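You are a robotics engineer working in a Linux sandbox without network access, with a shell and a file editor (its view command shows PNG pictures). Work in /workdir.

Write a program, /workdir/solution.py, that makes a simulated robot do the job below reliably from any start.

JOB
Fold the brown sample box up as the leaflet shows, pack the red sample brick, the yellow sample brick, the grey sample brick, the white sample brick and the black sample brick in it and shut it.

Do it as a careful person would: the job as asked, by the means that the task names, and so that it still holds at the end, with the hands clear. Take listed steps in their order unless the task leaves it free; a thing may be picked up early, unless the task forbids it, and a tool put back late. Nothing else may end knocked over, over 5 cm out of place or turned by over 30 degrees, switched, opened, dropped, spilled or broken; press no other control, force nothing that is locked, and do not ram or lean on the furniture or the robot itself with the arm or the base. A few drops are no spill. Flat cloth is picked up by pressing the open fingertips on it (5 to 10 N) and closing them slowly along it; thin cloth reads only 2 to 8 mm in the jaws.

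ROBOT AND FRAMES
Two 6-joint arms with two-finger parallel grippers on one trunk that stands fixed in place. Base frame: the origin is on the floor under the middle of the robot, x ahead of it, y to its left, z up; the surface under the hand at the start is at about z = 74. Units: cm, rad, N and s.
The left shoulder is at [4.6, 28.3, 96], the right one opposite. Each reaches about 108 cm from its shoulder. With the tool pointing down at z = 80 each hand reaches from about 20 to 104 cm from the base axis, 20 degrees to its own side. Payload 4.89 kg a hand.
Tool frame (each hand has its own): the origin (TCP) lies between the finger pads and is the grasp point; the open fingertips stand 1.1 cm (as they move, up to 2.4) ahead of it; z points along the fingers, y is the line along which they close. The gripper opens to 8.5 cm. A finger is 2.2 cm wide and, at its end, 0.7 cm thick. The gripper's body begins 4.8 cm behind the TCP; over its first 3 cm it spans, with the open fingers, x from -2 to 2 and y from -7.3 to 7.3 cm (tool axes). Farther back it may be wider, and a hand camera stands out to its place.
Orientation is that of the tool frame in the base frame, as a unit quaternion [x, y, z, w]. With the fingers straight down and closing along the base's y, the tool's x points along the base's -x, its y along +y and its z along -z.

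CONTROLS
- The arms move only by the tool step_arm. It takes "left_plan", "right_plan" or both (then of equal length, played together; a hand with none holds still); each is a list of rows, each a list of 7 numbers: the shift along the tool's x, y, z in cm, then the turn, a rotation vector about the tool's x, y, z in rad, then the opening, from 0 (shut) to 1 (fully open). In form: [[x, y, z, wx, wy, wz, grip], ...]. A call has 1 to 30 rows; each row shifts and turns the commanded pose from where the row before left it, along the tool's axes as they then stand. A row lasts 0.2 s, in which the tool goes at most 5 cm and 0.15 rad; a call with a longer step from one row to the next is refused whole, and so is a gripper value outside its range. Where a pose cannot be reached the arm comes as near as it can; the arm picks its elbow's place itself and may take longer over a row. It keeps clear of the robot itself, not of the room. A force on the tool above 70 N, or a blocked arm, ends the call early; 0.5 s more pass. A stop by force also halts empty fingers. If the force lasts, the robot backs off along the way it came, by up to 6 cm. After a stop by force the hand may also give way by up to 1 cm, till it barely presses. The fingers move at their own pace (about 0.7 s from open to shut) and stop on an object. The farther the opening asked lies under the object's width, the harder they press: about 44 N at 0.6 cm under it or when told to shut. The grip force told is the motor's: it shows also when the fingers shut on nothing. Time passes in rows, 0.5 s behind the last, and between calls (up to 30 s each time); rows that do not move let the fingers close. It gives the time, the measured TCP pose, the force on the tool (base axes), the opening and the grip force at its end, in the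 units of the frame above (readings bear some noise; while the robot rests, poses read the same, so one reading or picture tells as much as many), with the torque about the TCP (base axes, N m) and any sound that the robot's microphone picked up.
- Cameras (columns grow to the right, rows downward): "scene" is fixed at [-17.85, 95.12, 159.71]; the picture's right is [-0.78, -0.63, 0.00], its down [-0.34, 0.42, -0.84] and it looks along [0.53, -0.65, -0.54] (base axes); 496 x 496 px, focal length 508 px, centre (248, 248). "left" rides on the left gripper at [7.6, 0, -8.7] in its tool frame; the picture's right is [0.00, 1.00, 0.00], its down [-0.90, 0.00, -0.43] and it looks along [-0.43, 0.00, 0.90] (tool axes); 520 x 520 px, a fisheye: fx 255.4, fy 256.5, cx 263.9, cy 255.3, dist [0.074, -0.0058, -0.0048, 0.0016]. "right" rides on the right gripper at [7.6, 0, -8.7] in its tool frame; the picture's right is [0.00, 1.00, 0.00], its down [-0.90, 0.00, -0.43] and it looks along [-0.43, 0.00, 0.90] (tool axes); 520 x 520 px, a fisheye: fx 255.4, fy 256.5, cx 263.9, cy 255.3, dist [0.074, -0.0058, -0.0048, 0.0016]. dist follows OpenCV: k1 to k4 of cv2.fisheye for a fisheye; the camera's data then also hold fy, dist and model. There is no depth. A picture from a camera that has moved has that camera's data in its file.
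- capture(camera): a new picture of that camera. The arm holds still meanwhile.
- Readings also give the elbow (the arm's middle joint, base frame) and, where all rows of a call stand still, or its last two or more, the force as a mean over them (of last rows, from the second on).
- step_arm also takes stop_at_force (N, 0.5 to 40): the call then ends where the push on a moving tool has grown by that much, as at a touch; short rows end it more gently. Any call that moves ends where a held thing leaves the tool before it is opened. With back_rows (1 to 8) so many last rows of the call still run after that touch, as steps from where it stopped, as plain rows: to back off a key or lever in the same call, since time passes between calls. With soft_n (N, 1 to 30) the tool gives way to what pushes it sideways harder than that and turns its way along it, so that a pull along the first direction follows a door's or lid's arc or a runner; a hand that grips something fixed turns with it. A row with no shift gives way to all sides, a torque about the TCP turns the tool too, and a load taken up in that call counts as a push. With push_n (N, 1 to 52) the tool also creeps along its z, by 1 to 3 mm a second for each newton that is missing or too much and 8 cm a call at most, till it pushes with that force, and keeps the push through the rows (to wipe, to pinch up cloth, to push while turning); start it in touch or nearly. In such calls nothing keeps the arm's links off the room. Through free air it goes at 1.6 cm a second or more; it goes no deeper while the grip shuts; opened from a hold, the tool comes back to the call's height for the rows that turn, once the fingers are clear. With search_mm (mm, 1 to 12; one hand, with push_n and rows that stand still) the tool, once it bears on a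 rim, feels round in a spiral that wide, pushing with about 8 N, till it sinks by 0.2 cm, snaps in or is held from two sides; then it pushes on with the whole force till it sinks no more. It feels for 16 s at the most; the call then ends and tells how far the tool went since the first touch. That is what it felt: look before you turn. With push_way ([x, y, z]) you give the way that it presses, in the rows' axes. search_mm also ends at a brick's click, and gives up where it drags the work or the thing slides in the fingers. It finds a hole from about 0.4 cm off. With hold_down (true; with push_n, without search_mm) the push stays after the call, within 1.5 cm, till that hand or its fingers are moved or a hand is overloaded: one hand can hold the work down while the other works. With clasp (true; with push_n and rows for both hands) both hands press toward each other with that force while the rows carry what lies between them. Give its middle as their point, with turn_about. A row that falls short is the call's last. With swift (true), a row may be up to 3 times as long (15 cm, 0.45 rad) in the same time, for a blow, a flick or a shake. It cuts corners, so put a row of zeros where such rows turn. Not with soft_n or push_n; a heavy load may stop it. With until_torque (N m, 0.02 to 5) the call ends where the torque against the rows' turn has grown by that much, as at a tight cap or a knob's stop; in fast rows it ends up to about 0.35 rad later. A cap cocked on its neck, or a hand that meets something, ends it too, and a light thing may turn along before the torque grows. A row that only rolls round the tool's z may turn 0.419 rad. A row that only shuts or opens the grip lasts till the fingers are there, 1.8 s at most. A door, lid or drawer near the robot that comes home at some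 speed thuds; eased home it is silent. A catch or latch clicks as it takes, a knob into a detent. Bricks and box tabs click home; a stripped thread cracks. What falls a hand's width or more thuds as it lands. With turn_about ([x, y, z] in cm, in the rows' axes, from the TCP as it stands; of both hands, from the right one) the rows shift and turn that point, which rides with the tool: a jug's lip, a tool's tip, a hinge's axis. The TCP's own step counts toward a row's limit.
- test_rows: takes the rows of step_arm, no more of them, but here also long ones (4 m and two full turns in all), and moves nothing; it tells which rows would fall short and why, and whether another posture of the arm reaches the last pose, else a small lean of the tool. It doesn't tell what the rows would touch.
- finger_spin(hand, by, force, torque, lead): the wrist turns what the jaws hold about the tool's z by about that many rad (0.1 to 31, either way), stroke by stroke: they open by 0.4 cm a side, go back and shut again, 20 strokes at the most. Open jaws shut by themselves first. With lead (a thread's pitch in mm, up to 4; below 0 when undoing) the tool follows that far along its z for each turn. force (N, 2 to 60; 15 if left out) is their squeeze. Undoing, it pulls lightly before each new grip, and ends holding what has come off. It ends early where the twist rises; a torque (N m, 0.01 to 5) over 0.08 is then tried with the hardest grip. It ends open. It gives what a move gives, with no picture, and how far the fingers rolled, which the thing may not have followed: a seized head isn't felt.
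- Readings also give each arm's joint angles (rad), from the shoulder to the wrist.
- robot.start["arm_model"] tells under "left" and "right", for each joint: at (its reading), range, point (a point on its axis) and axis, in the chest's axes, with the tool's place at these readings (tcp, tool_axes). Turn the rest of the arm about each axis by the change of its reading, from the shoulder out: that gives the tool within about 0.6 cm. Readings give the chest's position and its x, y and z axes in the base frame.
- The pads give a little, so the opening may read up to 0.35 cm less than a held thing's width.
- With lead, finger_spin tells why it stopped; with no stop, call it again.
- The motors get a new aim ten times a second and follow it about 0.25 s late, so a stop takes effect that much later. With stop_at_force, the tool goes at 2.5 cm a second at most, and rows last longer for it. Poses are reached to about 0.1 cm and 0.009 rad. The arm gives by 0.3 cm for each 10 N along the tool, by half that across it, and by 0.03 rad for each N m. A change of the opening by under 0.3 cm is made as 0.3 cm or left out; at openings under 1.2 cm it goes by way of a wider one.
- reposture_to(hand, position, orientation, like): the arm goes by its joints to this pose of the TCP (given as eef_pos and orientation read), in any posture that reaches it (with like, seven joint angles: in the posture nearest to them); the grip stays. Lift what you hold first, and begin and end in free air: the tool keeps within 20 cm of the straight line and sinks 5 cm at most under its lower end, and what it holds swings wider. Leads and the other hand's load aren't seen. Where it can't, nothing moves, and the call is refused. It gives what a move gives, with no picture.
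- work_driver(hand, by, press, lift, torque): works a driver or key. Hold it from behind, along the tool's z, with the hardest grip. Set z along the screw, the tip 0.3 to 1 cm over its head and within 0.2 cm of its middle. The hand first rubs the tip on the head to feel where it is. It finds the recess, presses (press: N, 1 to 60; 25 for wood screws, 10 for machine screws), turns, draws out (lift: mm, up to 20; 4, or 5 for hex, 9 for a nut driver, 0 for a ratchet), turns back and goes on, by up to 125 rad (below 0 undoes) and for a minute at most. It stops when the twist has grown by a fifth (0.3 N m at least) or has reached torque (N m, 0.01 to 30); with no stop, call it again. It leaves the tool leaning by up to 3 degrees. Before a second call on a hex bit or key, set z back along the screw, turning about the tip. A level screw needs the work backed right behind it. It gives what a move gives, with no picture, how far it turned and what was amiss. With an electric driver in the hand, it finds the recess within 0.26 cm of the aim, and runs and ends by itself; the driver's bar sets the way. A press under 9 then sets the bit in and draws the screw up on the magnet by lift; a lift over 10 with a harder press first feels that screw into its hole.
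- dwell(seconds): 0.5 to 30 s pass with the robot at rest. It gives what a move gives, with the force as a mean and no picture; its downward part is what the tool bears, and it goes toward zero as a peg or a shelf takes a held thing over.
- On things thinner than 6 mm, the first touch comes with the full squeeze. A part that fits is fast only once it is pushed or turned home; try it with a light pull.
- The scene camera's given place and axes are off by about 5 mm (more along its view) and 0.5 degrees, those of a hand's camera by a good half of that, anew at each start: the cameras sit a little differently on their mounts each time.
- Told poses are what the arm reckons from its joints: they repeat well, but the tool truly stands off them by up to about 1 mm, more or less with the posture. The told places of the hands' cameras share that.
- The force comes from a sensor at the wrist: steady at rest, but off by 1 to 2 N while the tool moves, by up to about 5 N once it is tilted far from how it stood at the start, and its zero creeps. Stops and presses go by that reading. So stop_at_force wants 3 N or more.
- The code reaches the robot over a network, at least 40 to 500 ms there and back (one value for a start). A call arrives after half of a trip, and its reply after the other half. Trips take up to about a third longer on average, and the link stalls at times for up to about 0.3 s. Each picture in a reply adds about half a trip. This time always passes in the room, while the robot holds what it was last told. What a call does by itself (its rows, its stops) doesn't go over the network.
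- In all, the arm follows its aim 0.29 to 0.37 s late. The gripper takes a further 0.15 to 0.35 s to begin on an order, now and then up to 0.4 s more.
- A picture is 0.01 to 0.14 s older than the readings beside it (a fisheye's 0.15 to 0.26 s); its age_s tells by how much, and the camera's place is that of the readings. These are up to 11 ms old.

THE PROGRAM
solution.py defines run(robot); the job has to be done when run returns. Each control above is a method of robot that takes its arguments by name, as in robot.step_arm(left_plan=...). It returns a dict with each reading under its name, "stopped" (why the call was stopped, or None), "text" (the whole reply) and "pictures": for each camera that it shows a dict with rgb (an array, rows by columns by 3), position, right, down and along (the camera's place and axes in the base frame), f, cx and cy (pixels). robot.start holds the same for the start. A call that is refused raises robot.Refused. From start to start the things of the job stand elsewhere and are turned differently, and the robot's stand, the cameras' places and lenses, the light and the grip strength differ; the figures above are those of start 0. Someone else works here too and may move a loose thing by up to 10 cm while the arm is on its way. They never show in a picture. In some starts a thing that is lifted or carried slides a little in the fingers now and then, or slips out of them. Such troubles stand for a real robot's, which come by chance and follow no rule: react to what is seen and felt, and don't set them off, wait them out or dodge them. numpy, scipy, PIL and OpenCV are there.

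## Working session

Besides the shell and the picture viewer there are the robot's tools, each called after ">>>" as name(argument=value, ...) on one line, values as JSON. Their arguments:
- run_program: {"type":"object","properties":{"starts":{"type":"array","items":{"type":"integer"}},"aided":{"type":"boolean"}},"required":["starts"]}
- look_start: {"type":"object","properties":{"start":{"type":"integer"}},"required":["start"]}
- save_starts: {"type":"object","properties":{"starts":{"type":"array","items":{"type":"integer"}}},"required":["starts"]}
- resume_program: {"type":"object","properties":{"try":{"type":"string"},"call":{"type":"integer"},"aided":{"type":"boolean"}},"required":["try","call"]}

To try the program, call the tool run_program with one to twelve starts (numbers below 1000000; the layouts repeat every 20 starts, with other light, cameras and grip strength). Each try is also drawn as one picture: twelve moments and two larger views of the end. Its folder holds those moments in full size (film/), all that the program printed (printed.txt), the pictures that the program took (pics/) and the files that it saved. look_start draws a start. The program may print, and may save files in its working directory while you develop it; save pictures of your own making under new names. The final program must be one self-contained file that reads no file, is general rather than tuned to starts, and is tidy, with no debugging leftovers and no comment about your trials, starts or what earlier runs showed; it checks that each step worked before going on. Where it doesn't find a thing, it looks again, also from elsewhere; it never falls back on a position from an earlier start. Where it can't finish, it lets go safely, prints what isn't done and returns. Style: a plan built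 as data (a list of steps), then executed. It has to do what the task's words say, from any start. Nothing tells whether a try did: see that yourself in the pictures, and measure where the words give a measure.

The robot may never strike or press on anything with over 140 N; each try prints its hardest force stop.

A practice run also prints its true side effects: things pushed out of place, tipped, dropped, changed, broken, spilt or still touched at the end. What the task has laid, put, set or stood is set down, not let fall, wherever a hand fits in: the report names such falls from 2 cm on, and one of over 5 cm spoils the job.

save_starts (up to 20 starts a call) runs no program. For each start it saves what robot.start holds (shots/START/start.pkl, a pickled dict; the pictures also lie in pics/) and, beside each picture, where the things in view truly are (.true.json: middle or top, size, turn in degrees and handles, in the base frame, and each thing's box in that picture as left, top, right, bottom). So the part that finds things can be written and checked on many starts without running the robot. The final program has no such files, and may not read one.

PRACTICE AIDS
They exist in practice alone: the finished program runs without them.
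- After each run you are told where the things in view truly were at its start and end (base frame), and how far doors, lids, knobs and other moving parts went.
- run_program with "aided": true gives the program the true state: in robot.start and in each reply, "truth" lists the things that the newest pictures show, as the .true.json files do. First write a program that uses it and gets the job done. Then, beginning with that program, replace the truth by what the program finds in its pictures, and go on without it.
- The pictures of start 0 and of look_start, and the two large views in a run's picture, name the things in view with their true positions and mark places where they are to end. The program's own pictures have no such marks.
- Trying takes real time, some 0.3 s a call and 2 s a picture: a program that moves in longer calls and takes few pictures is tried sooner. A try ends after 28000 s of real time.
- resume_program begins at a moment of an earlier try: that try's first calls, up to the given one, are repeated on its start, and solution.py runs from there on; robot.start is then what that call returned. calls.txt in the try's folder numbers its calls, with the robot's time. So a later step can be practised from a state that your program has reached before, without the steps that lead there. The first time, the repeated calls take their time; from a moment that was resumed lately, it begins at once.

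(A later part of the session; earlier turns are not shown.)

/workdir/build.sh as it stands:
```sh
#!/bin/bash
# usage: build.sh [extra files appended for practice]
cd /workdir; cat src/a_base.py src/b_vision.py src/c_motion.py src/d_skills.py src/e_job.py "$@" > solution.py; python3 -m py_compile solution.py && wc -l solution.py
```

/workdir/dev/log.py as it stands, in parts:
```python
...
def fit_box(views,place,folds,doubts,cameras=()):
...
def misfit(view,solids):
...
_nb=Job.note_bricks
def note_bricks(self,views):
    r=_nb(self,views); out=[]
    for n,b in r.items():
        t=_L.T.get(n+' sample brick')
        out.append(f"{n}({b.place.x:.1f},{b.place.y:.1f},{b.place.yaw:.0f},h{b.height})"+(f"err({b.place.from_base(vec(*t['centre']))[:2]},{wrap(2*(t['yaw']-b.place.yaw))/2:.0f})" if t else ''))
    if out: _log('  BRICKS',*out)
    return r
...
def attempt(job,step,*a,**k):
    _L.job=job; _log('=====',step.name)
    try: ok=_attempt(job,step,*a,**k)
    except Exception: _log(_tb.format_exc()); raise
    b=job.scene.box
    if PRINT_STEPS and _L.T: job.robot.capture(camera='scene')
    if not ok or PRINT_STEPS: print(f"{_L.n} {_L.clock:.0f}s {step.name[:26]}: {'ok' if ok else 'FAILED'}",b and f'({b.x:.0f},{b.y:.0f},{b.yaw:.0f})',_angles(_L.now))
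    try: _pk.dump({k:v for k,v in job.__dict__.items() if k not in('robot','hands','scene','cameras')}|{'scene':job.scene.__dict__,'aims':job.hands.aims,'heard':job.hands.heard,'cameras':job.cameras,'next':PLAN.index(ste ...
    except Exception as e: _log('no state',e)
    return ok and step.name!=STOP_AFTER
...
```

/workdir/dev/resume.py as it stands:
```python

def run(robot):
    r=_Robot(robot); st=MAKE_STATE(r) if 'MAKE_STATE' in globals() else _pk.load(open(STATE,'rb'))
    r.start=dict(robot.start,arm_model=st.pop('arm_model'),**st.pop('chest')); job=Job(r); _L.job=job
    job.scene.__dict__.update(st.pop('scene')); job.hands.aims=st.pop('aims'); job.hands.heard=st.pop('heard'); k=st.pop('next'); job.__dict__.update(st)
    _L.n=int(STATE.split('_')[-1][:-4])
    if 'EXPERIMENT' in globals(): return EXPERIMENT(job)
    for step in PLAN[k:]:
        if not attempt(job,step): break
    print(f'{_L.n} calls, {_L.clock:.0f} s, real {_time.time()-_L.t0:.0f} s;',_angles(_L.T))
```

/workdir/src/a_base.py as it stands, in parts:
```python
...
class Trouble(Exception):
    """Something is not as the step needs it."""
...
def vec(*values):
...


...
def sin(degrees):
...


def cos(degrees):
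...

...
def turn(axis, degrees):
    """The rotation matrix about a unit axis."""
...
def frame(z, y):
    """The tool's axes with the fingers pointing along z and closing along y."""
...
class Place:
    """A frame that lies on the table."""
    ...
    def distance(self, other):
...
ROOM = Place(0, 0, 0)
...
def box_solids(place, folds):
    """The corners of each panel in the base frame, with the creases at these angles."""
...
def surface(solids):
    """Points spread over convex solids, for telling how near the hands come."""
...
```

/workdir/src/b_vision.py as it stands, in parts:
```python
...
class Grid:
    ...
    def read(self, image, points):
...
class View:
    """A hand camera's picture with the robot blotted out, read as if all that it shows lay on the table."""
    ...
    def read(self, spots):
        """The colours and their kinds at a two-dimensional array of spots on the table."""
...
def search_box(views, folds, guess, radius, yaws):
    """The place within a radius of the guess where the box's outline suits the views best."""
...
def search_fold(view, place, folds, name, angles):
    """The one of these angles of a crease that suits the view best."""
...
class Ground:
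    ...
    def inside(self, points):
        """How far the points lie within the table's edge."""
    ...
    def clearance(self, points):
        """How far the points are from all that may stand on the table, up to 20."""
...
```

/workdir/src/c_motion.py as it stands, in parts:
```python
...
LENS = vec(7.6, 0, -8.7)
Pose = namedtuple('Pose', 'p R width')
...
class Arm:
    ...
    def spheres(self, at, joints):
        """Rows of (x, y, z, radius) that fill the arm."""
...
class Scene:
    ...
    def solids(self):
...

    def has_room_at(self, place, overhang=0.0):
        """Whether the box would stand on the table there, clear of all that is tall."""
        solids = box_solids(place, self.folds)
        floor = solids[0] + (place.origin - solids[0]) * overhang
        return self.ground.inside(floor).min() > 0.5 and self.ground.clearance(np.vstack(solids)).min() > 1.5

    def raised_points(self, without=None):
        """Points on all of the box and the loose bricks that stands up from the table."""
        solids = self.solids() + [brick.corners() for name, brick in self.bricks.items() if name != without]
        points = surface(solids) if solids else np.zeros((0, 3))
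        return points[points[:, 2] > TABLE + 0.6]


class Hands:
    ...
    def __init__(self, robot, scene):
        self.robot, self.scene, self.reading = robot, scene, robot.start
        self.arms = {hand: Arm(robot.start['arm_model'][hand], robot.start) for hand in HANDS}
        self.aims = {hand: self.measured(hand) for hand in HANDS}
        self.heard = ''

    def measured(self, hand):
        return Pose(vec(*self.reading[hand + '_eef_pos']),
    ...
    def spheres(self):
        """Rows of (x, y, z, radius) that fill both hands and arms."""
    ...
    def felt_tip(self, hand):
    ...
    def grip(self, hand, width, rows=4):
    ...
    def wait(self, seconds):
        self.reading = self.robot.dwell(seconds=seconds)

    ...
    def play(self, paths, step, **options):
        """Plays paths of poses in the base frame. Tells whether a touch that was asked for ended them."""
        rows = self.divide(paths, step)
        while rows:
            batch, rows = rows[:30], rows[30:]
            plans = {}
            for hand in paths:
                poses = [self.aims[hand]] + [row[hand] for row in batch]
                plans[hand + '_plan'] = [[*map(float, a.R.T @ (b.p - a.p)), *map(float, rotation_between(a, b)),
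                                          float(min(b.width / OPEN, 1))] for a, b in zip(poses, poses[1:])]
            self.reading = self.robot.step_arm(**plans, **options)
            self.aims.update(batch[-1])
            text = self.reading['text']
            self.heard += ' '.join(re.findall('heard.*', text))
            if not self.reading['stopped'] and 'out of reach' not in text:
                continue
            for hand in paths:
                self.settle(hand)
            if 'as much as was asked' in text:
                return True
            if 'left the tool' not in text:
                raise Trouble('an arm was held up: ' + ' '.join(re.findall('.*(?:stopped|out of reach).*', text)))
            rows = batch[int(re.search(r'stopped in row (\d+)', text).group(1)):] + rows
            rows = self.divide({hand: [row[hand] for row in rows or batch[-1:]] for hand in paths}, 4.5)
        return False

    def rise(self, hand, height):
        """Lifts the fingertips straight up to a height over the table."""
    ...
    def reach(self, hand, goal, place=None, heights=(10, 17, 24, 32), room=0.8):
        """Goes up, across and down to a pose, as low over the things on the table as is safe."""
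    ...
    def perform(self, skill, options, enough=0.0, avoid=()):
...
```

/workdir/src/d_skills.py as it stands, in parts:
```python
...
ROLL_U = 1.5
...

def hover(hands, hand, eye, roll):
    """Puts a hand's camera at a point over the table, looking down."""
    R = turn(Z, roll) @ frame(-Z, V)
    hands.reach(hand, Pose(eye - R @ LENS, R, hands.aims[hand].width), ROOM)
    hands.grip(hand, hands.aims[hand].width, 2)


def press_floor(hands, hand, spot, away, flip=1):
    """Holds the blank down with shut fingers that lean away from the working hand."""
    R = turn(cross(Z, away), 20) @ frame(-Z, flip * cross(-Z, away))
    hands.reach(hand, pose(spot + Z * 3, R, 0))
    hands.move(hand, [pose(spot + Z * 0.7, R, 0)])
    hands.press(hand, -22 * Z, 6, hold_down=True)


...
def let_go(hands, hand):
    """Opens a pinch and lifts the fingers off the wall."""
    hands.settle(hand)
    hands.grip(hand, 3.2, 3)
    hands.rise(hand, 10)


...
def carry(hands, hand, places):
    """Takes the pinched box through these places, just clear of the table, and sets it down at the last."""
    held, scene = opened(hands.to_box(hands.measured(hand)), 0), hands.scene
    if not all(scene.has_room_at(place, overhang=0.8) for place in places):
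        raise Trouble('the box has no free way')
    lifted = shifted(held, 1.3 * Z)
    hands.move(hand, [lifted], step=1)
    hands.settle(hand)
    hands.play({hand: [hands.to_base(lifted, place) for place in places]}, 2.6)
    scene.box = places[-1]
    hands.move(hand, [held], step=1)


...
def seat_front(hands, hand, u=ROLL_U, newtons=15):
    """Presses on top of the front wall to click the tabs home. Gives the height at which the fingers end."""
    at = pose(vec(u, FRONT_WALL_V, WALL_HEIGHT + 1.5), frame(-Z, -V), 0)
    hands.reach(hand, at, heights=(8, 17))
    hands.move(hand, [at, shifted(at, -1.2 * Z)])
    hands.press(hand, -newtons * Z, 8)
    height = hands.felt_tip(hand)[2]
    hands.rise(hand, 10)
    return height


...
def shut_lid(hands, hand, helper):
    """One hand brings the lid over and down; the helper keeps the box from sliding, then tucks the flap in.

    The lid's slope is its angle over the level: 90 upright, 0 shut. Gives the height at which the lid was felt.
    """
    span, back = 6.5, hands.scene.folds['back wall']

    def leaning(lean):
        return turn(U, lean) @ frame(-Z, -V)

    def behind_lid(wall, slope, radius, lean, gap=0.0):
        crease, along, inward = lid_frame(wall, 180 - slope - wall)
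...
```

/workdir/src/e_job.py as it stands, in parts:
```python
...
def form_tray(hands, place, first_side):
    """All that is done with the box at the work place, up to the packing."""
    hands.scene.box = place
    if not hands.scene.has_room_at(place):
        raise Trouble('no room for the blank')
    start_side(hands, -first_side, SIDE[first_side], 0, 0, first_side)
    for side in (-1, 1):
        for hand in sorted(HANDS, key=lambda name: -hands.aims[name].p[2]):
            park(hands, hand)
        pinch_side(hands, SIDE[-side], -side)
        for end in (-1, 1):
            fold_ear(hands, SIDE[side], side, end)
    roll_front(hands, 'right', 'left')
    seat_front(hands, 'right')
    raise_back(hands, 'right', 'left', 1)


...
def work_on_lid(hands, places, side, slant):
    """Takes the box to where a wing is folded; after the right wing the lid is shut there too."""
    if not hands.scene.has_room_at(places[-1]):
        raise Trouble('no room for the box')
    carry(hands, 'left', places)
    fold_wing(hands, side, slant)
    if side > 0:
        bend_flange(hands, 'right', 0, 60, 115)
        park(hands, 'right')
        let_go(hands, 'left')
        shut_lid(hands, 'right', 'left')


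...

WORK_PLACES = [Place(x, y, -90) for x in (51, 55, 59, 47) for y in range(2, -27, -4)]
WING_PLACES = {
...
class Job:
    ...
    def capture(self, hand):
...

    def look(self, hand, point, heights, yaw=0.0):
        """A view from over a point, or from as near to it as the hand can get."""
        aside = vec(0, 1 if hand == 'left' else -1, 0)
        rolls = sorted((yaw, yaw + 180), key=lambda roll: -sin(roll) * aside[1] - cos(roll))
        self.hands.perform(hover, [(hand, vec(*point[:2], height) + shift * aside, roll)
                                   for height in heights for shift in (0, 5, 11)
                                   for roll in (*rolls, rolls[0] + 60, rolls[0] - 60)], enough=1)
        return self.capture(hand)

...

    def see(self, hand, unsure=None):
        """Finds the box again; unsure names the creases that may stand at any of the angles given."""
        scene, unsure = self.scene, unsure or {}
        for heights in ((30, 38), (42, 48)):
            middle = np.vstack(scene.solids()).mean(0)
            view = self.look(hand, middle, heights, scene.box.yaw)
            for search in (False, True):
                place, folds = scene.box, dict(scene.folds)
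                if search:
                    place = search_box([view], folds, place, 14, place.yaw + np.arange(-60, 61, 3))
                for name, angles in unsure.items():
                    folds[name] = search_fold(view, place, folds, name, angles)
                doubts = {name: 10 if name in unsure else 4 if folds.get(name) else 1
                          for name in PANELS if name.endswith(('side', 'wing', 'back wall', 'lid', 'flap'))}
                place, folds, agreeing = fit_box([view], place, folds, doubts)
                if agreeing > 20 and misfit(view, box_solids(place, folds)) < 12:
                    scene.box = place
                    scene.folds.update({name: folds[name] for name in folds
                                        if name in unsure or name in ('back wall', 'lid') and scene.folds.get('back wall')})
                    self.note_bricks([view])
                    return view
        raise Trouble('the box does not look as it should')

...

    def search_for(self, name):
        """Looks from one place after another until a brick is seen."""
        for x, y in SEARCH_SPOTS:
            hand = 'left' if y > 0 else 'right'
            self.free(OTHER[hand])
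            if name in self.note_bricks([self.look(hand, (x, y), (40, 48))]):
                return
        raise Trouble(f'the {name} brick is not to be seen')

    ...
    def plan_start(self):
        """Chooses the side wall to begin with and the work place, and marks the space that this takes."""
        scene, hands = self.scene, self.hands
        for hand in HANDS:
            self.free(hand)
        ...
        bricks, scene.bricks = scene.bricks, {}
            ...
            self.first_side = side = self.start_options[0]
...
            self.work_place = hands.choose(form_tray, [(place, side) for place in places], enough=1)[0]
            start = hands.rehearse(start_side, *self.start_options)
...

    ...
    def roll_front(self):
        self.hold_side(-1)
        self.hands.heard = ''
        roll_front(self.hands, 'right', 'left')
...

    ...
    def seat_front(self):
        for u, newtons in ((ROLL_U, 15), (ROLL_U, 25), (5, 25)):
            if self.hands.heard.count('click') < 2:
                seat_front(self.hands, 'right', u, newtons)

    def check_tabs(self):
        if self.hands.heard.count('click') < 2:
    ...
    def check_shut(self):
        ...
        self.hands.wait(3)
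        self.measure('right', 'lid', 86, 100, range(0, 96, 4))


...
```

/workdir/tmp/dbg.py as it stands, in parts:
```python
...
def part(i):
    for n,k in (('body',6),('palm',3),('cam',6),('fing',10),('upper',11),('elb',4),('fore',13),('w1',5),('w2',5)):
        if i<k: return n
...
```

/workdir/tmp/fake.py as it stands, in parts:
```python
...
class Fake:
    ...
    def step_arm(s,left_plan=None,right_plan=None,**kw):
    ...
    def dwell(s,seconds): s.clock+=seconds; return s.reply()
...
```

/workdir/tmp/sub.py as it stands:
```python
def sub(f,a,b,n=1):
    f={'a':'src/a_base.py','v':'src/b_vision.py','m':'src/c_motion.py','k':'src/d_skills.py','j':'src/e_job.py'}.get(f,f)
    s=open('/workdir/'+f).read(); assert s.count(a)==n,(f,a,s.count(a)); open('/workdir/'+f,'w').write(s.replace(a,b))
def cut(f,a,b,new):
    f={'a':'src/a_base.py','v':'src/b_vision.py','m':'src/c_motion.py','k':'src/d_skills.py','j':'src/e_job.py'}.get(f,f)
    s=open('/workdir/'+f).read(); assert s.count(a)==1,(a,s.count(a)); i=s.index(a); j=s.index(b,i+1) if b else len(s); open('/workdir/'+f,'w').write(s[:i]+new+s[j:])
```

>>> resume_program(try="037_start3", call=182, aided=true)

```text
start 3: the program ran to its end; ended at 1188 s after 406 calls; force stops 0; side effects: none; picture: runs/040_start3/film.png
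truly, at the start (base frame, cm): brown sample box middle [48.6, -4.0, 74.1], turned -88.0 degrees; red sample brick middle [54.6, -27.9, 74.9], turned 36.0 degrees; brown sample box inside top [48.8, -4.0, 74.3], turned -88.0 degrees; yellow sample brick middle [44.5, -26.2, 74.9], turned 2.0 degrees; grey sample brick middle [63.9, -21.0, 74.9], turned -35.0 degrees; white sample brick middle [55.2, 24.6, 74.9], turned 44.0 degrees; black sample brick middle [46.6, 21.9, 74.9], turned -162.0 degrees; leaflet middle [76.5, 35.3, 87.3], turned -101.0 degrees; brown sample box left lid wing middle [67.6, 7.6, 74.1], turned to 0.0 degrees (shut 90.0, open 0.0); brown sample box left back ear middle [57.9, 8.3, 74.1], turned to 0.0 degrees (shut 90.0, open 0.0); brown sample box right back ear middle [58.7, -15.7, 74.1], turned to 0.0 degrees (shut 90.0, open 0.0); brown sample box right side middle [49.0, -16.0, 74.1], turned to 0.0 degrees (shut 90.0, open 0.0); brown sample box left side middle [48.2, 8.0, 74.1], turned to 0.0 degrees (shut 90.0, open 0.0); brown sample box right lid wing middle [68.3, -14.4, 74.1], turned to 0.0 degrees (shut 90.0, open 0.0); brown sample box lid middle [67.6, -3.4, 74.1], turned to 0.0 degrees (shut 90.0, open 0.0); brown sample box right front ear middle [39.0, -16.4, 74.1], turned to -0.0 degrees (shut 90.0, open 0.0)
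truly, at the end (base frame, cm): brown sample box middle [47.5, -11.2, 74.1], turned -148.0 degrees; red sample brick middle [47.9, -11.6, 75.2], turned -58.0 degrees; brown sample box inside top [47.6, -11.4, 74.3], turned -148.0 degrees; yellow sample brick middle [44.8, -13.5, 75.2], turned -58.0 degrees; grey sample brick middle [41.9, -15.3, 75.2], turned 122.0 degrees; white sample brick middle [50.6, -9.8, 75.2], turned -58.0 degrees; black sample brick middle [53.6, -7.9, 75.2], turned 122.0 degrees; brown sample box right back ear middle [45.3, -21.0, 76.5], turned to 89.3 degrees (shut 90.0, open 0.0); brown sample box right lid wing middle [39.8, -16.5, 77.4], turned to 87.5 degrees (shut 90.0, open 0.0); brown sample box back wall middle [51.5, -17.6, 76.5], turned to 87.1 degrees (shut 90.0, open 0.0); brown sample box right side middle [39.3, -16.4, 76.5], turned to 88.9 degrees (shut 90.0, open 0.0); brown sample box lid middle [47.9, -11.8, 79.1], turned to 90.6 degrees (shut 90.0, open 0.0); leaflet middle [76.5, 35.3, 87.3], turned -101.0 degrees; brown sample box left back ear middle [57.2, -13.5, 76.5], turned to 89.4 degrees (shut 90.0, open 0.0)
truly, parts that move: brown sample box left lid wing turns from 90 (shut) to 0 (open) degrees: 0 at the start, 0 to 151.1 on the way, 89.1 at the end; brown sample box left back ear turns from 90 (shut) to 0 (open) degrees: 0 at the start, -1.1 to 156.7 on the way, 89.4 at the end; brown sample box right back ear turns from 90 (shut) to 0 (open) degrees: 0 at the start, -4.5 to 155.4 on the way, 89.3 at the end; brown sample box right side turns from 90 (shut) to 0 (open) degrees: 0 at the start, 0 to 90.6 on the way, 88.9 at the end; brown sample box left side turns from 90 (shut) to 0 (open) degrees: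 0 at the start, 0 to 94.3 on the way, 89.6 at the end; brown sample box right lid wing turns from 90 (shut) to 0 (open) degrees: 0 at the start, -0.7 to 150.9 on the way, 87.5 at the end; brown sample box lid turns from 90 (shut) to 0 (open) degrees: 0 at the start, -2 to 90.6 on the way, 90.6 at the end; brown sample box right front ear turns from 90 (shut) to 0 (open) degrees: -0 at the start, -4.5 to 160.5 on the way, 89.6 at the end
212 426s fold the left front ear in: ok (51,-6,-90) LFe=94 Ls=82 RBe=-4 RFe=-4 Rw=1 Rs=90
226 457s fold the left back ear in: ok (51,-6,-90) LBe=93 LFe=94 RBe=-4 RFe=-4 Rw=1 Rs=90
260 530s fold the right front ear i: ok (51,-6,-90) LBe=93 LFe=94 Lw=1 Ls=90 RFe=95 Rs=84
274 560s fold the right back ear in: ok (51,-6,-90) LBe=93 LFe=94 Lw=1 Ls=90 RBe=91 RFe=95 Rs=84
303 617s fold the front wall up and: ok (51,-6,-90) Fw=90 Iw=98 LBe=92 LFe=90 Lw=1 Ls=90 RBe=91 Wt=80
304 617s click the tabs into their : ok (51,-6,-90) Fw=90 Iw=98 LBe=92 LFe=90 Lw=1 Ls=90 RBe=91 Wt=80
322 653s fold the back wall up: ok (51,-6,-90) Bw=37 Fw=90 Iw=98 LBe=92 LFe=90 Lw=1 Ls=90 RBe=91 Wt=80
354 708s pack the red brick: ok (51,-6,-90) Bw=36 Fw=90 Iw=98 RBe=91 Rw=-1 Rs=89 Wt=81
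374 738s pack the yellow brick: ok (51,-6,-90) Bw=36 Fw=90 Iw=98 RBe=91 Rw=-1 Rs=89 Wt=81
394 775s pack the grey brick: ok (51,-6,-90) Bw=36 Fw=90 Iw=98 RBe=91 Rw=-1 Rs=89 Wt=81
417 822s pack the white brick: ok (51,-6,-90) Bw=36 Fw=90 Iw=98 LBe=92 Lw=1 Ls=90 Lid=-1 Wt=81
437 862s pack the black brick: ok (51,-6,-90) Bw=36 Fw=90 Iw=98 LBe=92 Lw=1 Ls=90 Lid=-1 Wt=81
471 934s fold the left wing in: ok (55,0,178) Bw=35 Fw=90 Iw=99 LBe=92 Lw=89 Ls=90 RBe=91 Rs=89 Wt=82
502 1007s fold the right wing in: ok (48,-11,-147) Bw=34 Fw=90 Iw=98 LBe=92 Lw=89 Ls=90 RBe=91 Rs=89 Wt=83
514 1035s fold the flap in: ok (47,-11,-148) Bw=35 Fw=90 Iw=97 LBe=92 Lw=89 Ls=90 RBe=91 Rs=89 Wt=83
Could not shut the lid: the lid stands at 85 degrees.
584 1181s shut the lid: ok (48,-11,-148) Bw=87 Fw=89 Iw=96 LBe=89 Lw=89 Ls=90 Lid=91 Fl=89 Wt=83
588 1188s take the hands away: ok (48,-11,-148) Bw=87 LBe=89 Lid=91 RBe=89 Rw=88 Rs=89
588 calls, 1188 s, real 1509 s; Bw=87 Fw=89 Iw=96 LBe=89 LFe=90 Lw=89 Ls=90 Lid=91 Fl=89 RBe=89 RFe=90 Rw=88 Rs=89 Wt=83
```

```bash
cd /workdir && cat > tmp/fits.sh <<'E'
#!/bin/bash
grep -E "=====|FIT|PRINT Could|stopped|heard" $1/log.txt | grep -v "MISFIT 0.0" | grep -v "move_brick.*as much" | sed -E 's/moved\(/mv(/; s/ +/ /g; s/\| TRUE/|T/; s/; the commanded.*//' | cut -c1-${2:-210}
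E
chmod +x tmp/fits.sh; tmp/fits.sh runs/040_start3 | tail -62
```

```text
[182 358s] ===== fold the left front ear in
[190 376s] FIT (51.22,-6.26,-90.2) mv([0.01 0.02],-0.0) err([ 0.04 -0.22],0.2,t0) agree 126 Ls=84 Rs=85 |T LBe=-1 Ls=83 RBe=-4 RFe=-4 Rs=83
[198 394s] FIT (51.22,-6.25,-90.3) mv([-0.01 0. ],-0.1) err([-0.05 -0.22],0.3,t0) agree 104 Ls=83 Rs=90 |T Ls=83 RBe=-4 RFe=-4 Rs=90
[211 426s] FIT (51.19,-6.27,-90.3) mv([ 0.02 -0.04],0.0) err([-0.07 -0.19],0.3,t0) agree 100 LFe=93 Ls=82 Rs=90 Rw=2 |T LFe=94 Ls=82 RBe=-4 RFe=-4 Rw=1 Rs=90
[212 426s] ===== fold the left back ear in
[225 457s] FIT (51.18,-6.28,-90.3) mv([ 0.01 -0.01],0.0) err([-0.08 -0.18],0.3,t0) agree 102 LBe=93 LFe=93 Ls=84 Rs=91 Rw=2 |T LBe=94 LFe=94 RBe=-4 RFe=-4 Rw=1 Rs=90
[226 457s] ===== fold the right front ear in
[238 482s] FIT (51.21,-6.26,-90.3) mv([-0.02 0.03],0.0) err([-0.06 -0.21],0.3,t0) agree 120 LBe=93 LFe=93 Ls=84 Rs=85 Rw=2 |T LBe=93 LFe=94 Ls=84 RBe=-4 Rs=83
[246 498s] FIT (51.14,-6.31,-90.3) mv([ 0.05 -0.07],-0.0) err([-0.01 -0.14],0.3,t0) agree 106 LBe=93 LFe=93 Ls=81 Rs=85 |T LBe=93 LFe=94 Ls=90 Rs=83
[259 530s] FIT (51.09,-6.27,-90.2) mv([-0.03 -0.04],0.0) err([ 0.03 -0.19],0.2,t0) agree 106 LBe=93 LFe=93 Ls=83 RFe=93 Rs=86 |T LBe=93 LFe=94 Lw=1 Ls=90 RFe=95 Rs=84
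[260 530s] ===== fold the right back ear in
[273 560s] FIT (51.10,-6.25,-90.2) mv([-0.02 0. ],0.0) err([ 0.05 -0.2 ],0.2,t0) agree 108 LBe=93 LFe=93 Ls=73 RBe=93 RFe=93 Rs=86 |T LBe=93 LFe=94 Lw=1 Ls=90 RBe=91 RFe=95
[274 560s] ===== fold the front wall up and roll the inner wall over
[294 604s] roll_front>roll_front:1009 r:[ 1.55 -7.18 0.61] F[-0. -1. -1.] w0.92 r3 stopped in row 3 (right hand): the held thing left the tool
[298 609s] hover>reach>rise:715 r:[ 1.5 -7.1 9.92] F[ 0. 0. -0.] w3.96 r1 heard: click, click
[302 617s] FIT (51.24,-6.26,-90.2) mv([0. 0.14],0.0) err([ 0.05 -0.24],0.2,t0) agree 116 Fw=89 Iw=95 LBe=93 LFe=93 Ls=93 RBe=93 RFe=93 Rs=90 Wt=84 |T Fw=90 Iw=98 LBe=92 LFe=90 Lw=1 Ls=90 RBe=91 Wt=80
[303 617s] ===== click the tabs into their slots
[304 617s] ===== fold the back wall up
[308 622s] FIT (51.22,-6.26,-90.2) mv([ 0. -0.01],-0.0) err([ 0.04 -0.22],0.2,t0) agree 118 Fw=89 Iw=95 LBe=93 LFe=93 Ls=92 RBe=93 RFe=93 Rs=90 Wt=84 |T Fw=90 Iw=98 LBe=92 LFe=90 Lw=1 Ls=90 RBe=91 Wt=80
[321 653s] FIT (51.20,-6.25,-90.0) mv([-0.01 -0.03],0.2) err([ 0.05 -0.2 ],0.0,t1) agree 110 Bw=40 Fw=89 Iw=95 LBe=93 LFe=93 Ls=89 Lid=-3 RBe=93 RFe=93 Rs=90 Wt=84 |T Bw=37 Fw=90 Iw=98 LBe=92 LFe=90 Lw=1 Ls=90 
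[322 653s] ===== pack the red brick
[331 671s] FIT (51.25,-6.19,-89.9) mv([-0.06 0.06],0.1) err([ 0.11 -0.25],-0.1,t0) agree 120 Bw=42 Fl=4 Fw=89 Iw=95 LBe=93 LFe=93 Ls=92 Lid=-9 RBe=93 RFe=93 Rs=90 Wt=84 |T Bw=36 Fw=90 Iw=98 LBe=92 Lw=1 Ls=90 Wt
[353 708s] FIT (51.27,-6.27,-90.1) mv([0.08 0.02],-0.2) err([ 0.03 -0.27],0.1,t0) agree 128 Bw=41 Fw=89 Iw=95 LBe=93 LFe=93 Ls=91 Lid=-7 RBe=93 RFe=93 Rs=90 Rw=-2 Wt=84 |T Bw=36 Fw=90 Iw=98 RBe=91 Rw=-1 Rs=89 W
[354 708s] ===== pack the yellow brick
[373 738s] FIT (51.27,-6.29,-90.1) mv([ 0.02 -0.01],0.0) err([ 0.01 -0.27],0.1,t0) agree 128 Bw=41 Fl=2 Fw=89 Iw=95 LBe=93 LFe=93 Ls=91 Lid=-7 RBe=93 RFe=93 Rs=91 Rw=-2 Wt=84 |T Bw=36 Fw=90 Iw=98 RBe=91 Rw=-1 R
[374 738s] ===== pack the grey brick
[393 775s] FIT (51.25,-6.27,-90.1) mv([-0.02 -0.01],-0.0) err([ 0.03 -0.25],0.1,t0) agree 129 Bw=41 Fl=2 Fw=89 Iw=95 LBe=93 LFe=93 Ls=91 Lid=-8 RBe=93 RFe=93 Rs=90 Rw=-2 Wt=84 |T Bw=36 Fw=90 Iw=98 RBe=91 Rw=-1 
[394 775s] ===== pack the white brick
[416 822s] FIT (51.25,-6.16,-89.9) mv([-0.11 -0.01],0.2) err([ 0.14 -0.25],-0.1,t0) agree 120 Bw=42 Fl=4 Fw=89 Iw=95 LBe=93 LFe=93 Ls=92 Lw=-2 Lid=-10 RBe=93 RFe=93 Rs=90 Wt=84 |T Bw=36 Fw=90 Iw=98 LBe=92 Lw=1 
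[417 822s] ===== pack the black brick
[436 862s] FIT (51.23,-6.18,-89.9) mv([ 0.01 -0.02],-0.0) err([ 0.12 -0.23],-0.1,t0) agree 120 Bw=42 Fl=5 Fw=89 Iw=95 LBe=93 LFe=93 Ls=92 Lid=-9 RBe=93 RFe=93 Rs=89 Wt=84 |T Bw=36 Fw=90 Iw=98 LBe=92 Lw=1 Ls=90 
[437 862s] ===== fold the left wing in
[441 866s] FIT (51.24,-6.17,-90.0) mv([-0.01 0.01],-0.0) err([ 0.13 -0.24],-0.0,t0) agree 120 Bw=42 Fl=5 Fw=89 Iw=95 LBe=93 LFe=93 Ls=92 Lid=-9 RBe=93 RFe=93 Rs=89 Wt=84 |T Bw=36 Fw=90 Iw=98 LBe=92 Lw=1 Ls=90 L
[453 890s] FIT (54.96,0.25,-180.0) mv([ 0.04 -0.25],0.0) err([0.06 0.25],-0.0,t0) agree 88 Bw=37 Fl=3 Fw=89 Iw=95 LBe=93 LFe=93 Ls=92 Lid=-3 RBe=93 RFe=93 Rs=91 Wt=84 |T Bw=36 Fw=90 Iw=99 LBe=92 Lw=1 Ls=90 RBe=
[470 934s] FIT (54.83,0.18,177.9) mv([0.13 0.07],-2.1) err([0.12 0.28],0.1,t0) agree 83 Bw=35 Fw=89 Iw=95 LBe=93 LFe=93 Ls=92 Lw=92 RBe=93 RFe=93 Rs=90 Wt=84 |T Bw=35 Fw=90 Iw=99 LBe=92 Lw=89 Ls=90 RBe=91 Rs=89
[471 934s] ===== fold the right wing in
[482 955s] FIT (47.17,-10.92,-148.9) mv([-0.19 0.01],1.1) err([0.12 0.26],-0.1,t0) agree 82 Bw=33 Fw=89 Iw=95 LBe=93 LFe=93 Ls=91 Lw=91 Lid=2 RBe=93 RFe=93 Rs=90 Wt=84 |T Bw=35 Fw=90 Iw=98 LBe=92 Lw=89 Ls=90 RB
[493 987s] fold_wing>fold_wing>crimp_wing:1119 r:[ 5.8 17.99 8.31] F[ 2. -3. -1.] w2.00 r9 stopped in row 9 (right hand): the held thing left the tool
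[501 1007s] FIT (47.60,-10.94,-147.3) mv([-0.36 0.24],1.6) err([0.15 0.22],0.3,t0) agree 82 Bw=33 Fw=89 Iw=95 LBe=93 LFe=93 Ls=91 Lw=91 RBe=93 RFe=93 Rs=90 Rw=88 Wt=84 |T Bw=34 Fw=90 Iw=98 LBe=92 Lw=89 Ls=90 RB
[502 1007s] ===== fold the flap in
[513 1035s] FIT (47.49,-11.00,-147.9) mv([ 0.13 -0.01],-0.5) err([0.15 0.26],-0.1,t0) agree 95 Bw=35 Fl=57 Fw=89 Iw=95 LBe=93 LFe=93 Ls=91 Lw=90 RBe=93 RFe=93 Rs=90 Rw=87 Wt=84 |T Bw=35 Fw=90 Iw=97 LBe=92 Lw=89
[514 1035s] ===== shut the lid
[523 1052s] FIT (47.46,-11.08,-147.8) mv([0.07 0.06],0.1) err([0.11 0.07],-0.2,t0) agree 115 Bw=34 Fl=59 Fw=89 Iw=95 LBe=93 LFe=93 Ls=91 Lw=90 RBe=93 RFe=93 Rs=91 Rw=85 Wt=84 |T Bw=35 Fw=89 Iw=96 LBe=92 Lw=89 L
[550 1112s] FIT (47.50,-11.07,-148.0) mv([-0.04 0.01],-0.2) err([0.06 0.11],-0.0,t0) agree 164 Bw=89 Fl=88 Fw=89 Iw=95 LBe=93 LFe=93 Ls=91 Lw=91 Lid=85 RBe=93 RFe=93 Rs=92 Rw=88 Wt=84 |T Bw=88 Fw=89 Iw=96 LBe=8
[550 1112s] PRINT Could not shut the lid: the lid stands at 85 degrees.
[557 1124s] FIT (47.54,-11.06,-148.0) mv([-0.05 0.01],0.0) err([0.11 0.09],-0.0,t0) agree 164 Bw=89 Fl=88 Fw=89 Iw=95 LBe=93 LFe=93 Ls=91 Lw=91 Lid=85 RBe=93 RFe=93 Rs=91 Rw=88 Wt=84 |T Bw=88 Fw=89 Iw=96 LBe=89
[583 1181s] FIT (47.51,-11.05,-147.9) mv([ 0.03 -0.03],0.0) err([0.08 0.12],-0.1,t0) agree 166 Bw=88 Fl=88 Fw=89 Iw=95 LBe=93 LFe=93 Ls=92 Lw=91 Lid=86 RBe=93 RFe=93 Rs=92 Rw=88 Wt=84 |T Bw=87 Fw=89 Iw=96 LBe=8
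[584 1181s] ===== take the hands away
```

View /workdir/runs/040_start3/film.png

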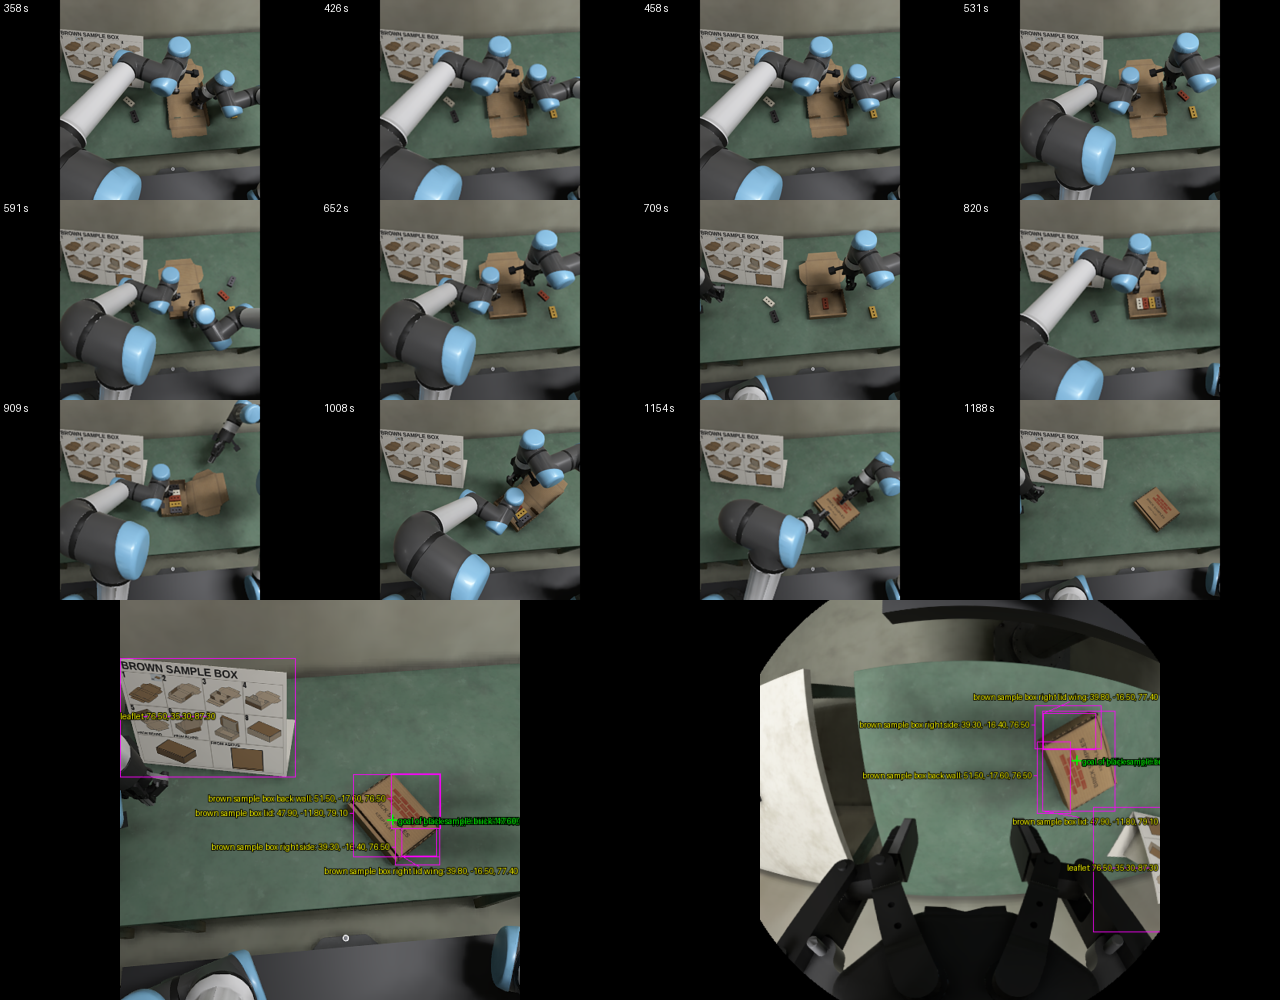

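```bash
cd /workdir && python3 - <<'E'
exec(open('/workdir/tmp/sub.py').read())
cut('k','def hover(','def press_floor','''def hover(hands, hand, eye, roll, lean=np.eye(3)):
    """Puts a hand's camera at a point over the table, looking down or leaning from there by a rotation."""
    R = lean @ turn(Z, roll) @ frame(-Z, V)
    hands.reach(hand, Pose(eye - R @ LENS, R, hands.aims[hand].width), ROOM)
    hands.grip(hand, hands.aims[hand].width, 2)


''')
cut('j','    def look(','    def note_bricks','''    def look(self, hand, point, heights, yaw=0.0, slants=(0,)):
        """A view of a point from above, or slanted along the yaw, or from as near to that as the hand can get."""
        aside = vec(0, 1 if hand == 'left' else -1, 0)
        rolls = sorted((yaw, yaw + 180), key=lambda roll: -sin(roll) * aside[1] - cos(roll))
        leans = [turn(turn(Z, yaw) @ V, slant) for slant in slants]
        self.hands.perform(hover, [(hand, vec(*point[:2], 0) + height * lean @ Z + shift * aside, roll, lean)
                                   for height in heights for shift in (0, 5, 11) for lean in leans
                                   for roll in (*rolls, rolls[0] + 60, rolls[0] - 60)], enough=1)
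        return self.capture(hand)

''')
cut('j','    def see(','    def search_for','''    def see(self, hand, unsure=None, slants=(0,)):
        """Finds the box again; unsure names the creases that may stand at any of the angles given."""
        scene, unsure = self.scene, unsure or {}
        for heights in ((30, 38), (42, 48)):
            view = self.look(hand, np.vstack(scene.solids()).mean(0), heights, scene.box.yaw, slants)
            for search in (False, True):
                place, folds = scene.box, dict(scene.folds)
                if search:
                    place = search_box([view], folds, place, 14, place.yaw + np.arange(-60, 61, 3))
                for name, angles in unsure.items():
                    folds[name] = search_fold(view, place, folds, name, angles)
                doubts = {name: 10 if name in unsure else 4 for name in folds
                          if name.endswith(('side', 'wing', 'back wall', 'lid', 'flap'))}
                place, folds, agreeing = fit_box([view], place, folds, doubts)
                if agreeing > 20 and misfit(view, box_solids(place, folds)) < 12:
                    scene.box = place
                    scene.folds.update({name: folds[name] for name in folds if name in (*unsure, 'back wall', 'lid')})
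                    self.note_bricks([view])
                    return view
        raise Trouble('the box does not look as it should')

    def measure(self, hand, name, low, high, angles=range(0, 121, 5), slants=(0,)):
        self.see(hand, {name: angles}, slants)
        if not low <= self.scene.folds[name] <= high:
            raise Trouble(f'the {name} stands at {self.scene.folds[name]:.0f} degrees')

''')
sub('j',"self.measure('right', 'lid', 86, 100, range(0, 96, 4))","self.measure('right', 'lid', 86, 100, range(0, 96, 4), slants=(40, -40))")
sub('j','''        for u, newtons in ((ROLL_U, 15), (ROLL_U, 25), (5, 25)):
            if self.hands.heard.count('click') < 2:
                seat_front(self.hands, 'right', u, newtons)
''','''        for u, newtons in ((ROLL_U, 15), (ROLL_U, 25), (5, 25)):
            seat_front(self.hands, 'right', u, newtons)
            if self.hands.clicks >= 2:
                break
''')
sub('j',"if self.hands.heard.count('click') < 2:","if self.hands.clicks < 2:")
sub('j',"self.hands.heard = ''","self.hands.clicks = 0")
sub('j',"return View(self.robot.capture(camera=hand)['pictures'][hand], self.cameras[hand], self.hands.spheres())","picture = self.hands.call(self.robot.capture, camera=hand)['pictures'][hand]\n        return View(picture, self.cameras[hand], self.hands.spheres())")
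sub('m',"""        self.heard = ''

""","""        self.clicks = 0

    def call(self, control, **arguments):
        \"\"\"Calls one of the robot's controls, keeps its readings and counts the clicks that were heard.\"\"\"
        reply = control(**arguments)
        self.reading = {**self.reading, **reply}
        self.clicks += ' '.join(re.findall('heard.*', reply['text'])).count('click')
        return reply

""")
sub('m',"self.reading = self.robot.dwell(seconds=seconds)","self.call(self.robot.dwell, seconds=seconds)")
sub('m',"self.reading = self.robot.step_arm(**plans, **options)","text = self.call(self.robot.step_arm, **plans, **options)['text']")
sub('m',"""            text = self.reading['text']
            self.heard += ' '.join(re.findall('heard.*', text))
""","")
sub('dev/log.py',"'heard':job.hands.heard","'heard':job.hands.clicks")
sub('dev/resume.py',"job.hands.heard=","job.hands.clicks=")
sub('k','''    """Presses on top of the front wall to click the tabs home. Gives the height at which the fingers end."""''','''    """Presses on top of the front wall to click the tabs home."""''')
sub('k','''    height = hands.felt_tip(hand)[2]
    hands.rise(hand, 10)
    return height
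''','''    hands.rise(hand, 10)
''')
sub('k'," Gives the height at which the lid was felt.","")
E
OMP_NUM_THREADS=1 python3 tmp/dbg.py 11 2>&1 | tail -12
```

```text
find the blank and the bricks 92s cpu 5.1
11 FAIL fold one side wall up Trouble('the arms have no room to move blank')
    [('fold_first_side', 1488), ('plan_start', 1414), ('choose', 25), ('choose', 771)]
    32 ('pinch_side', 'pinch', 'reach', 'right', 'joint6')
{'joint6': ('right', array([ 48.4, -13.5, 106.1]), np.float64(-0.9))}
```

View /workdir/tmp/g.png

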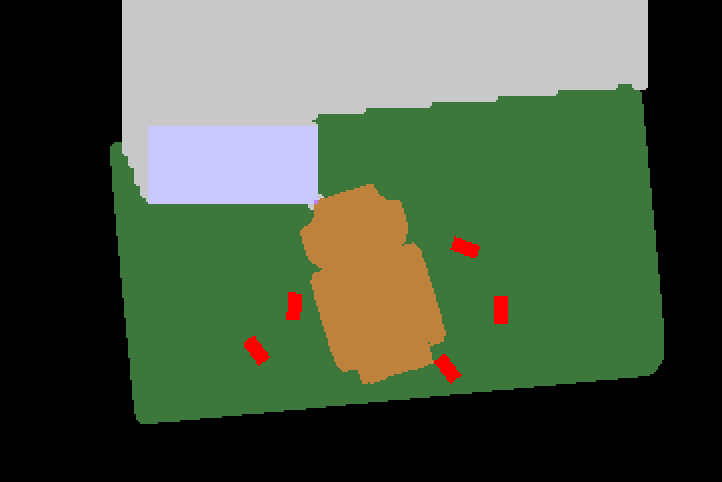

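```bash
cd /workdir && python3 - <<'E'
exec(open('/workdir/tmp/sub.py').read())
cut('m','    def has_room_at(','    def raised_points','''    def room_at(self, place, overhang=0.0):
        """The cm that the box would have to spare there, from the table's edge and from all that is tall."""
        solids = box_solids(place, self.folds)
        floor = solids[0] + (place.origin - solids[0]) * overhang
        return min(self.ground.inside(floor).min() - 0.5, self.ground.clearance(surface(solids)).min() - 1.5)

''')
sub('k','if not all(scene.has_room_at(place, overhang=0.8) for place in places):','if min(scene.room_at(place, overhang=0.8) for place in places) < min(0, scene.room_at(scene.box, overhang=0.8)):')
sub('j','if not hands.scene.has_room_at(place):','if hands.scene.room_at(place) < 0:')
sub('j','if not hands.scene.has_room_at(places[-1]):','if hands.scene.room_at(places[-1]) < 0:')
E
OMP_NUM_THREADS=1 python3 tmp/fake.py 11 7 2>&1 | tail -12; ./build.sh dev/log.py
```

```text
11 ok (1, 'left', 0, 0, -1) (51,-6,-90) (55,0,-180) (47,-11,-150) aside 2/1 leaf 5.6 sim 956s calls 475 pics 54 cpu 27
7 FAIL fold one side wall up Trouble('the arms have no room to form tray')
    [('fold_first_side', 1488), ('plan_start', 1409), ('choose', 771)]
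1763 solution.py
```

```bash
cd /workdir && OMP_NUM_THREADS=1 python3 tmp/dbg.py 7 2>&1 | tail -12
```

```text
find the blank and the bricks 91s cpu 5.1
7 FAIL fold one side wall up Trouble('the arms have no room to form tray')
    [('fold_first_side', 1488), ('plan_start', 1409), ('choose', 25), ('choose', 771)]
    22 ('form_tray', 'fold_ear', 'reach', 'left', 'ground')
    5 ('start_side', 'press_floor', 'reach', 'left', 'ground')
    3 ('form_tray', 'start_side', 'press_floor', 'left', 'ground')
    2 ('plan_start', 'form_tray', 'fold_ear', 'left', 'ground')
{'joint6': ('right', array([ 33.2, -25.5,  76.5]), np.float64(-0.5)), 'joint3': ('right', array([ 33.5, -24.1,  77.2]), np.float64(-0.5)), 'arms': ('right', array([ 43.1, -12.5, 107. ]), np.float64(-0.5), 'fing', 'w1'), 'ground': ('left', array([ 59. , -23. ,  80.5]), np.float64(-0.9), 'w1')}
```

View /workdir/tmp/g.png

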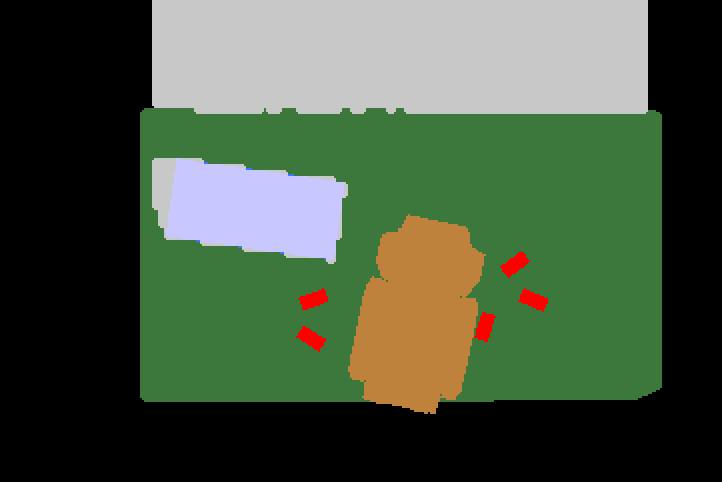

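```bash
cd /workdir && python3 - <<'E'
exec(open('/workdir/tmp/sub.py').read())
sub('j','WORK_PLACES = [Place(x, y, -90) for x in (51, 55, 59, 47) for y in range(2, -27, -4)]','WORK_PLACES = [Place(x, y, yaw) for x in (47, 51, 55, 59) for y in range(2, -27, -4) for yaw in (-90, -102, -114)]')
sub('j','''            places = sorted(WORK_PLACES, key=lambda place: place.distance(scene.box) + 2 * abs(place.x - 52))
''','''            places = sorted(WORK_PLACES, key=lambda at: at.distance(scene.box) + 2 * abs(at.x - 52) + abs(at.yaw + 90))
''')
sub('tmp/dbg.py',"('fing',10)","('fing',14)")
E
OMP_NUM_THREADS=1 python3 tmp/fake.py 7 14 2>&1 | tail -12; ./build.sh dev/log.py
```

```text
7 FAIL fold one side wall up Trouble('the arms have no room to form tray')
    [('fold_first_side', 1488), ('plan_start', 1409), ('choose', 771)]
14 ok (-1, 'left', 0, 0, 1) (55,-22,-90) (55,0,-180) (47,-11,-150) aside 2/0 leaf 10.9 sim 968s calls 476 pics 54 cpu 22
1763 solution.py
```

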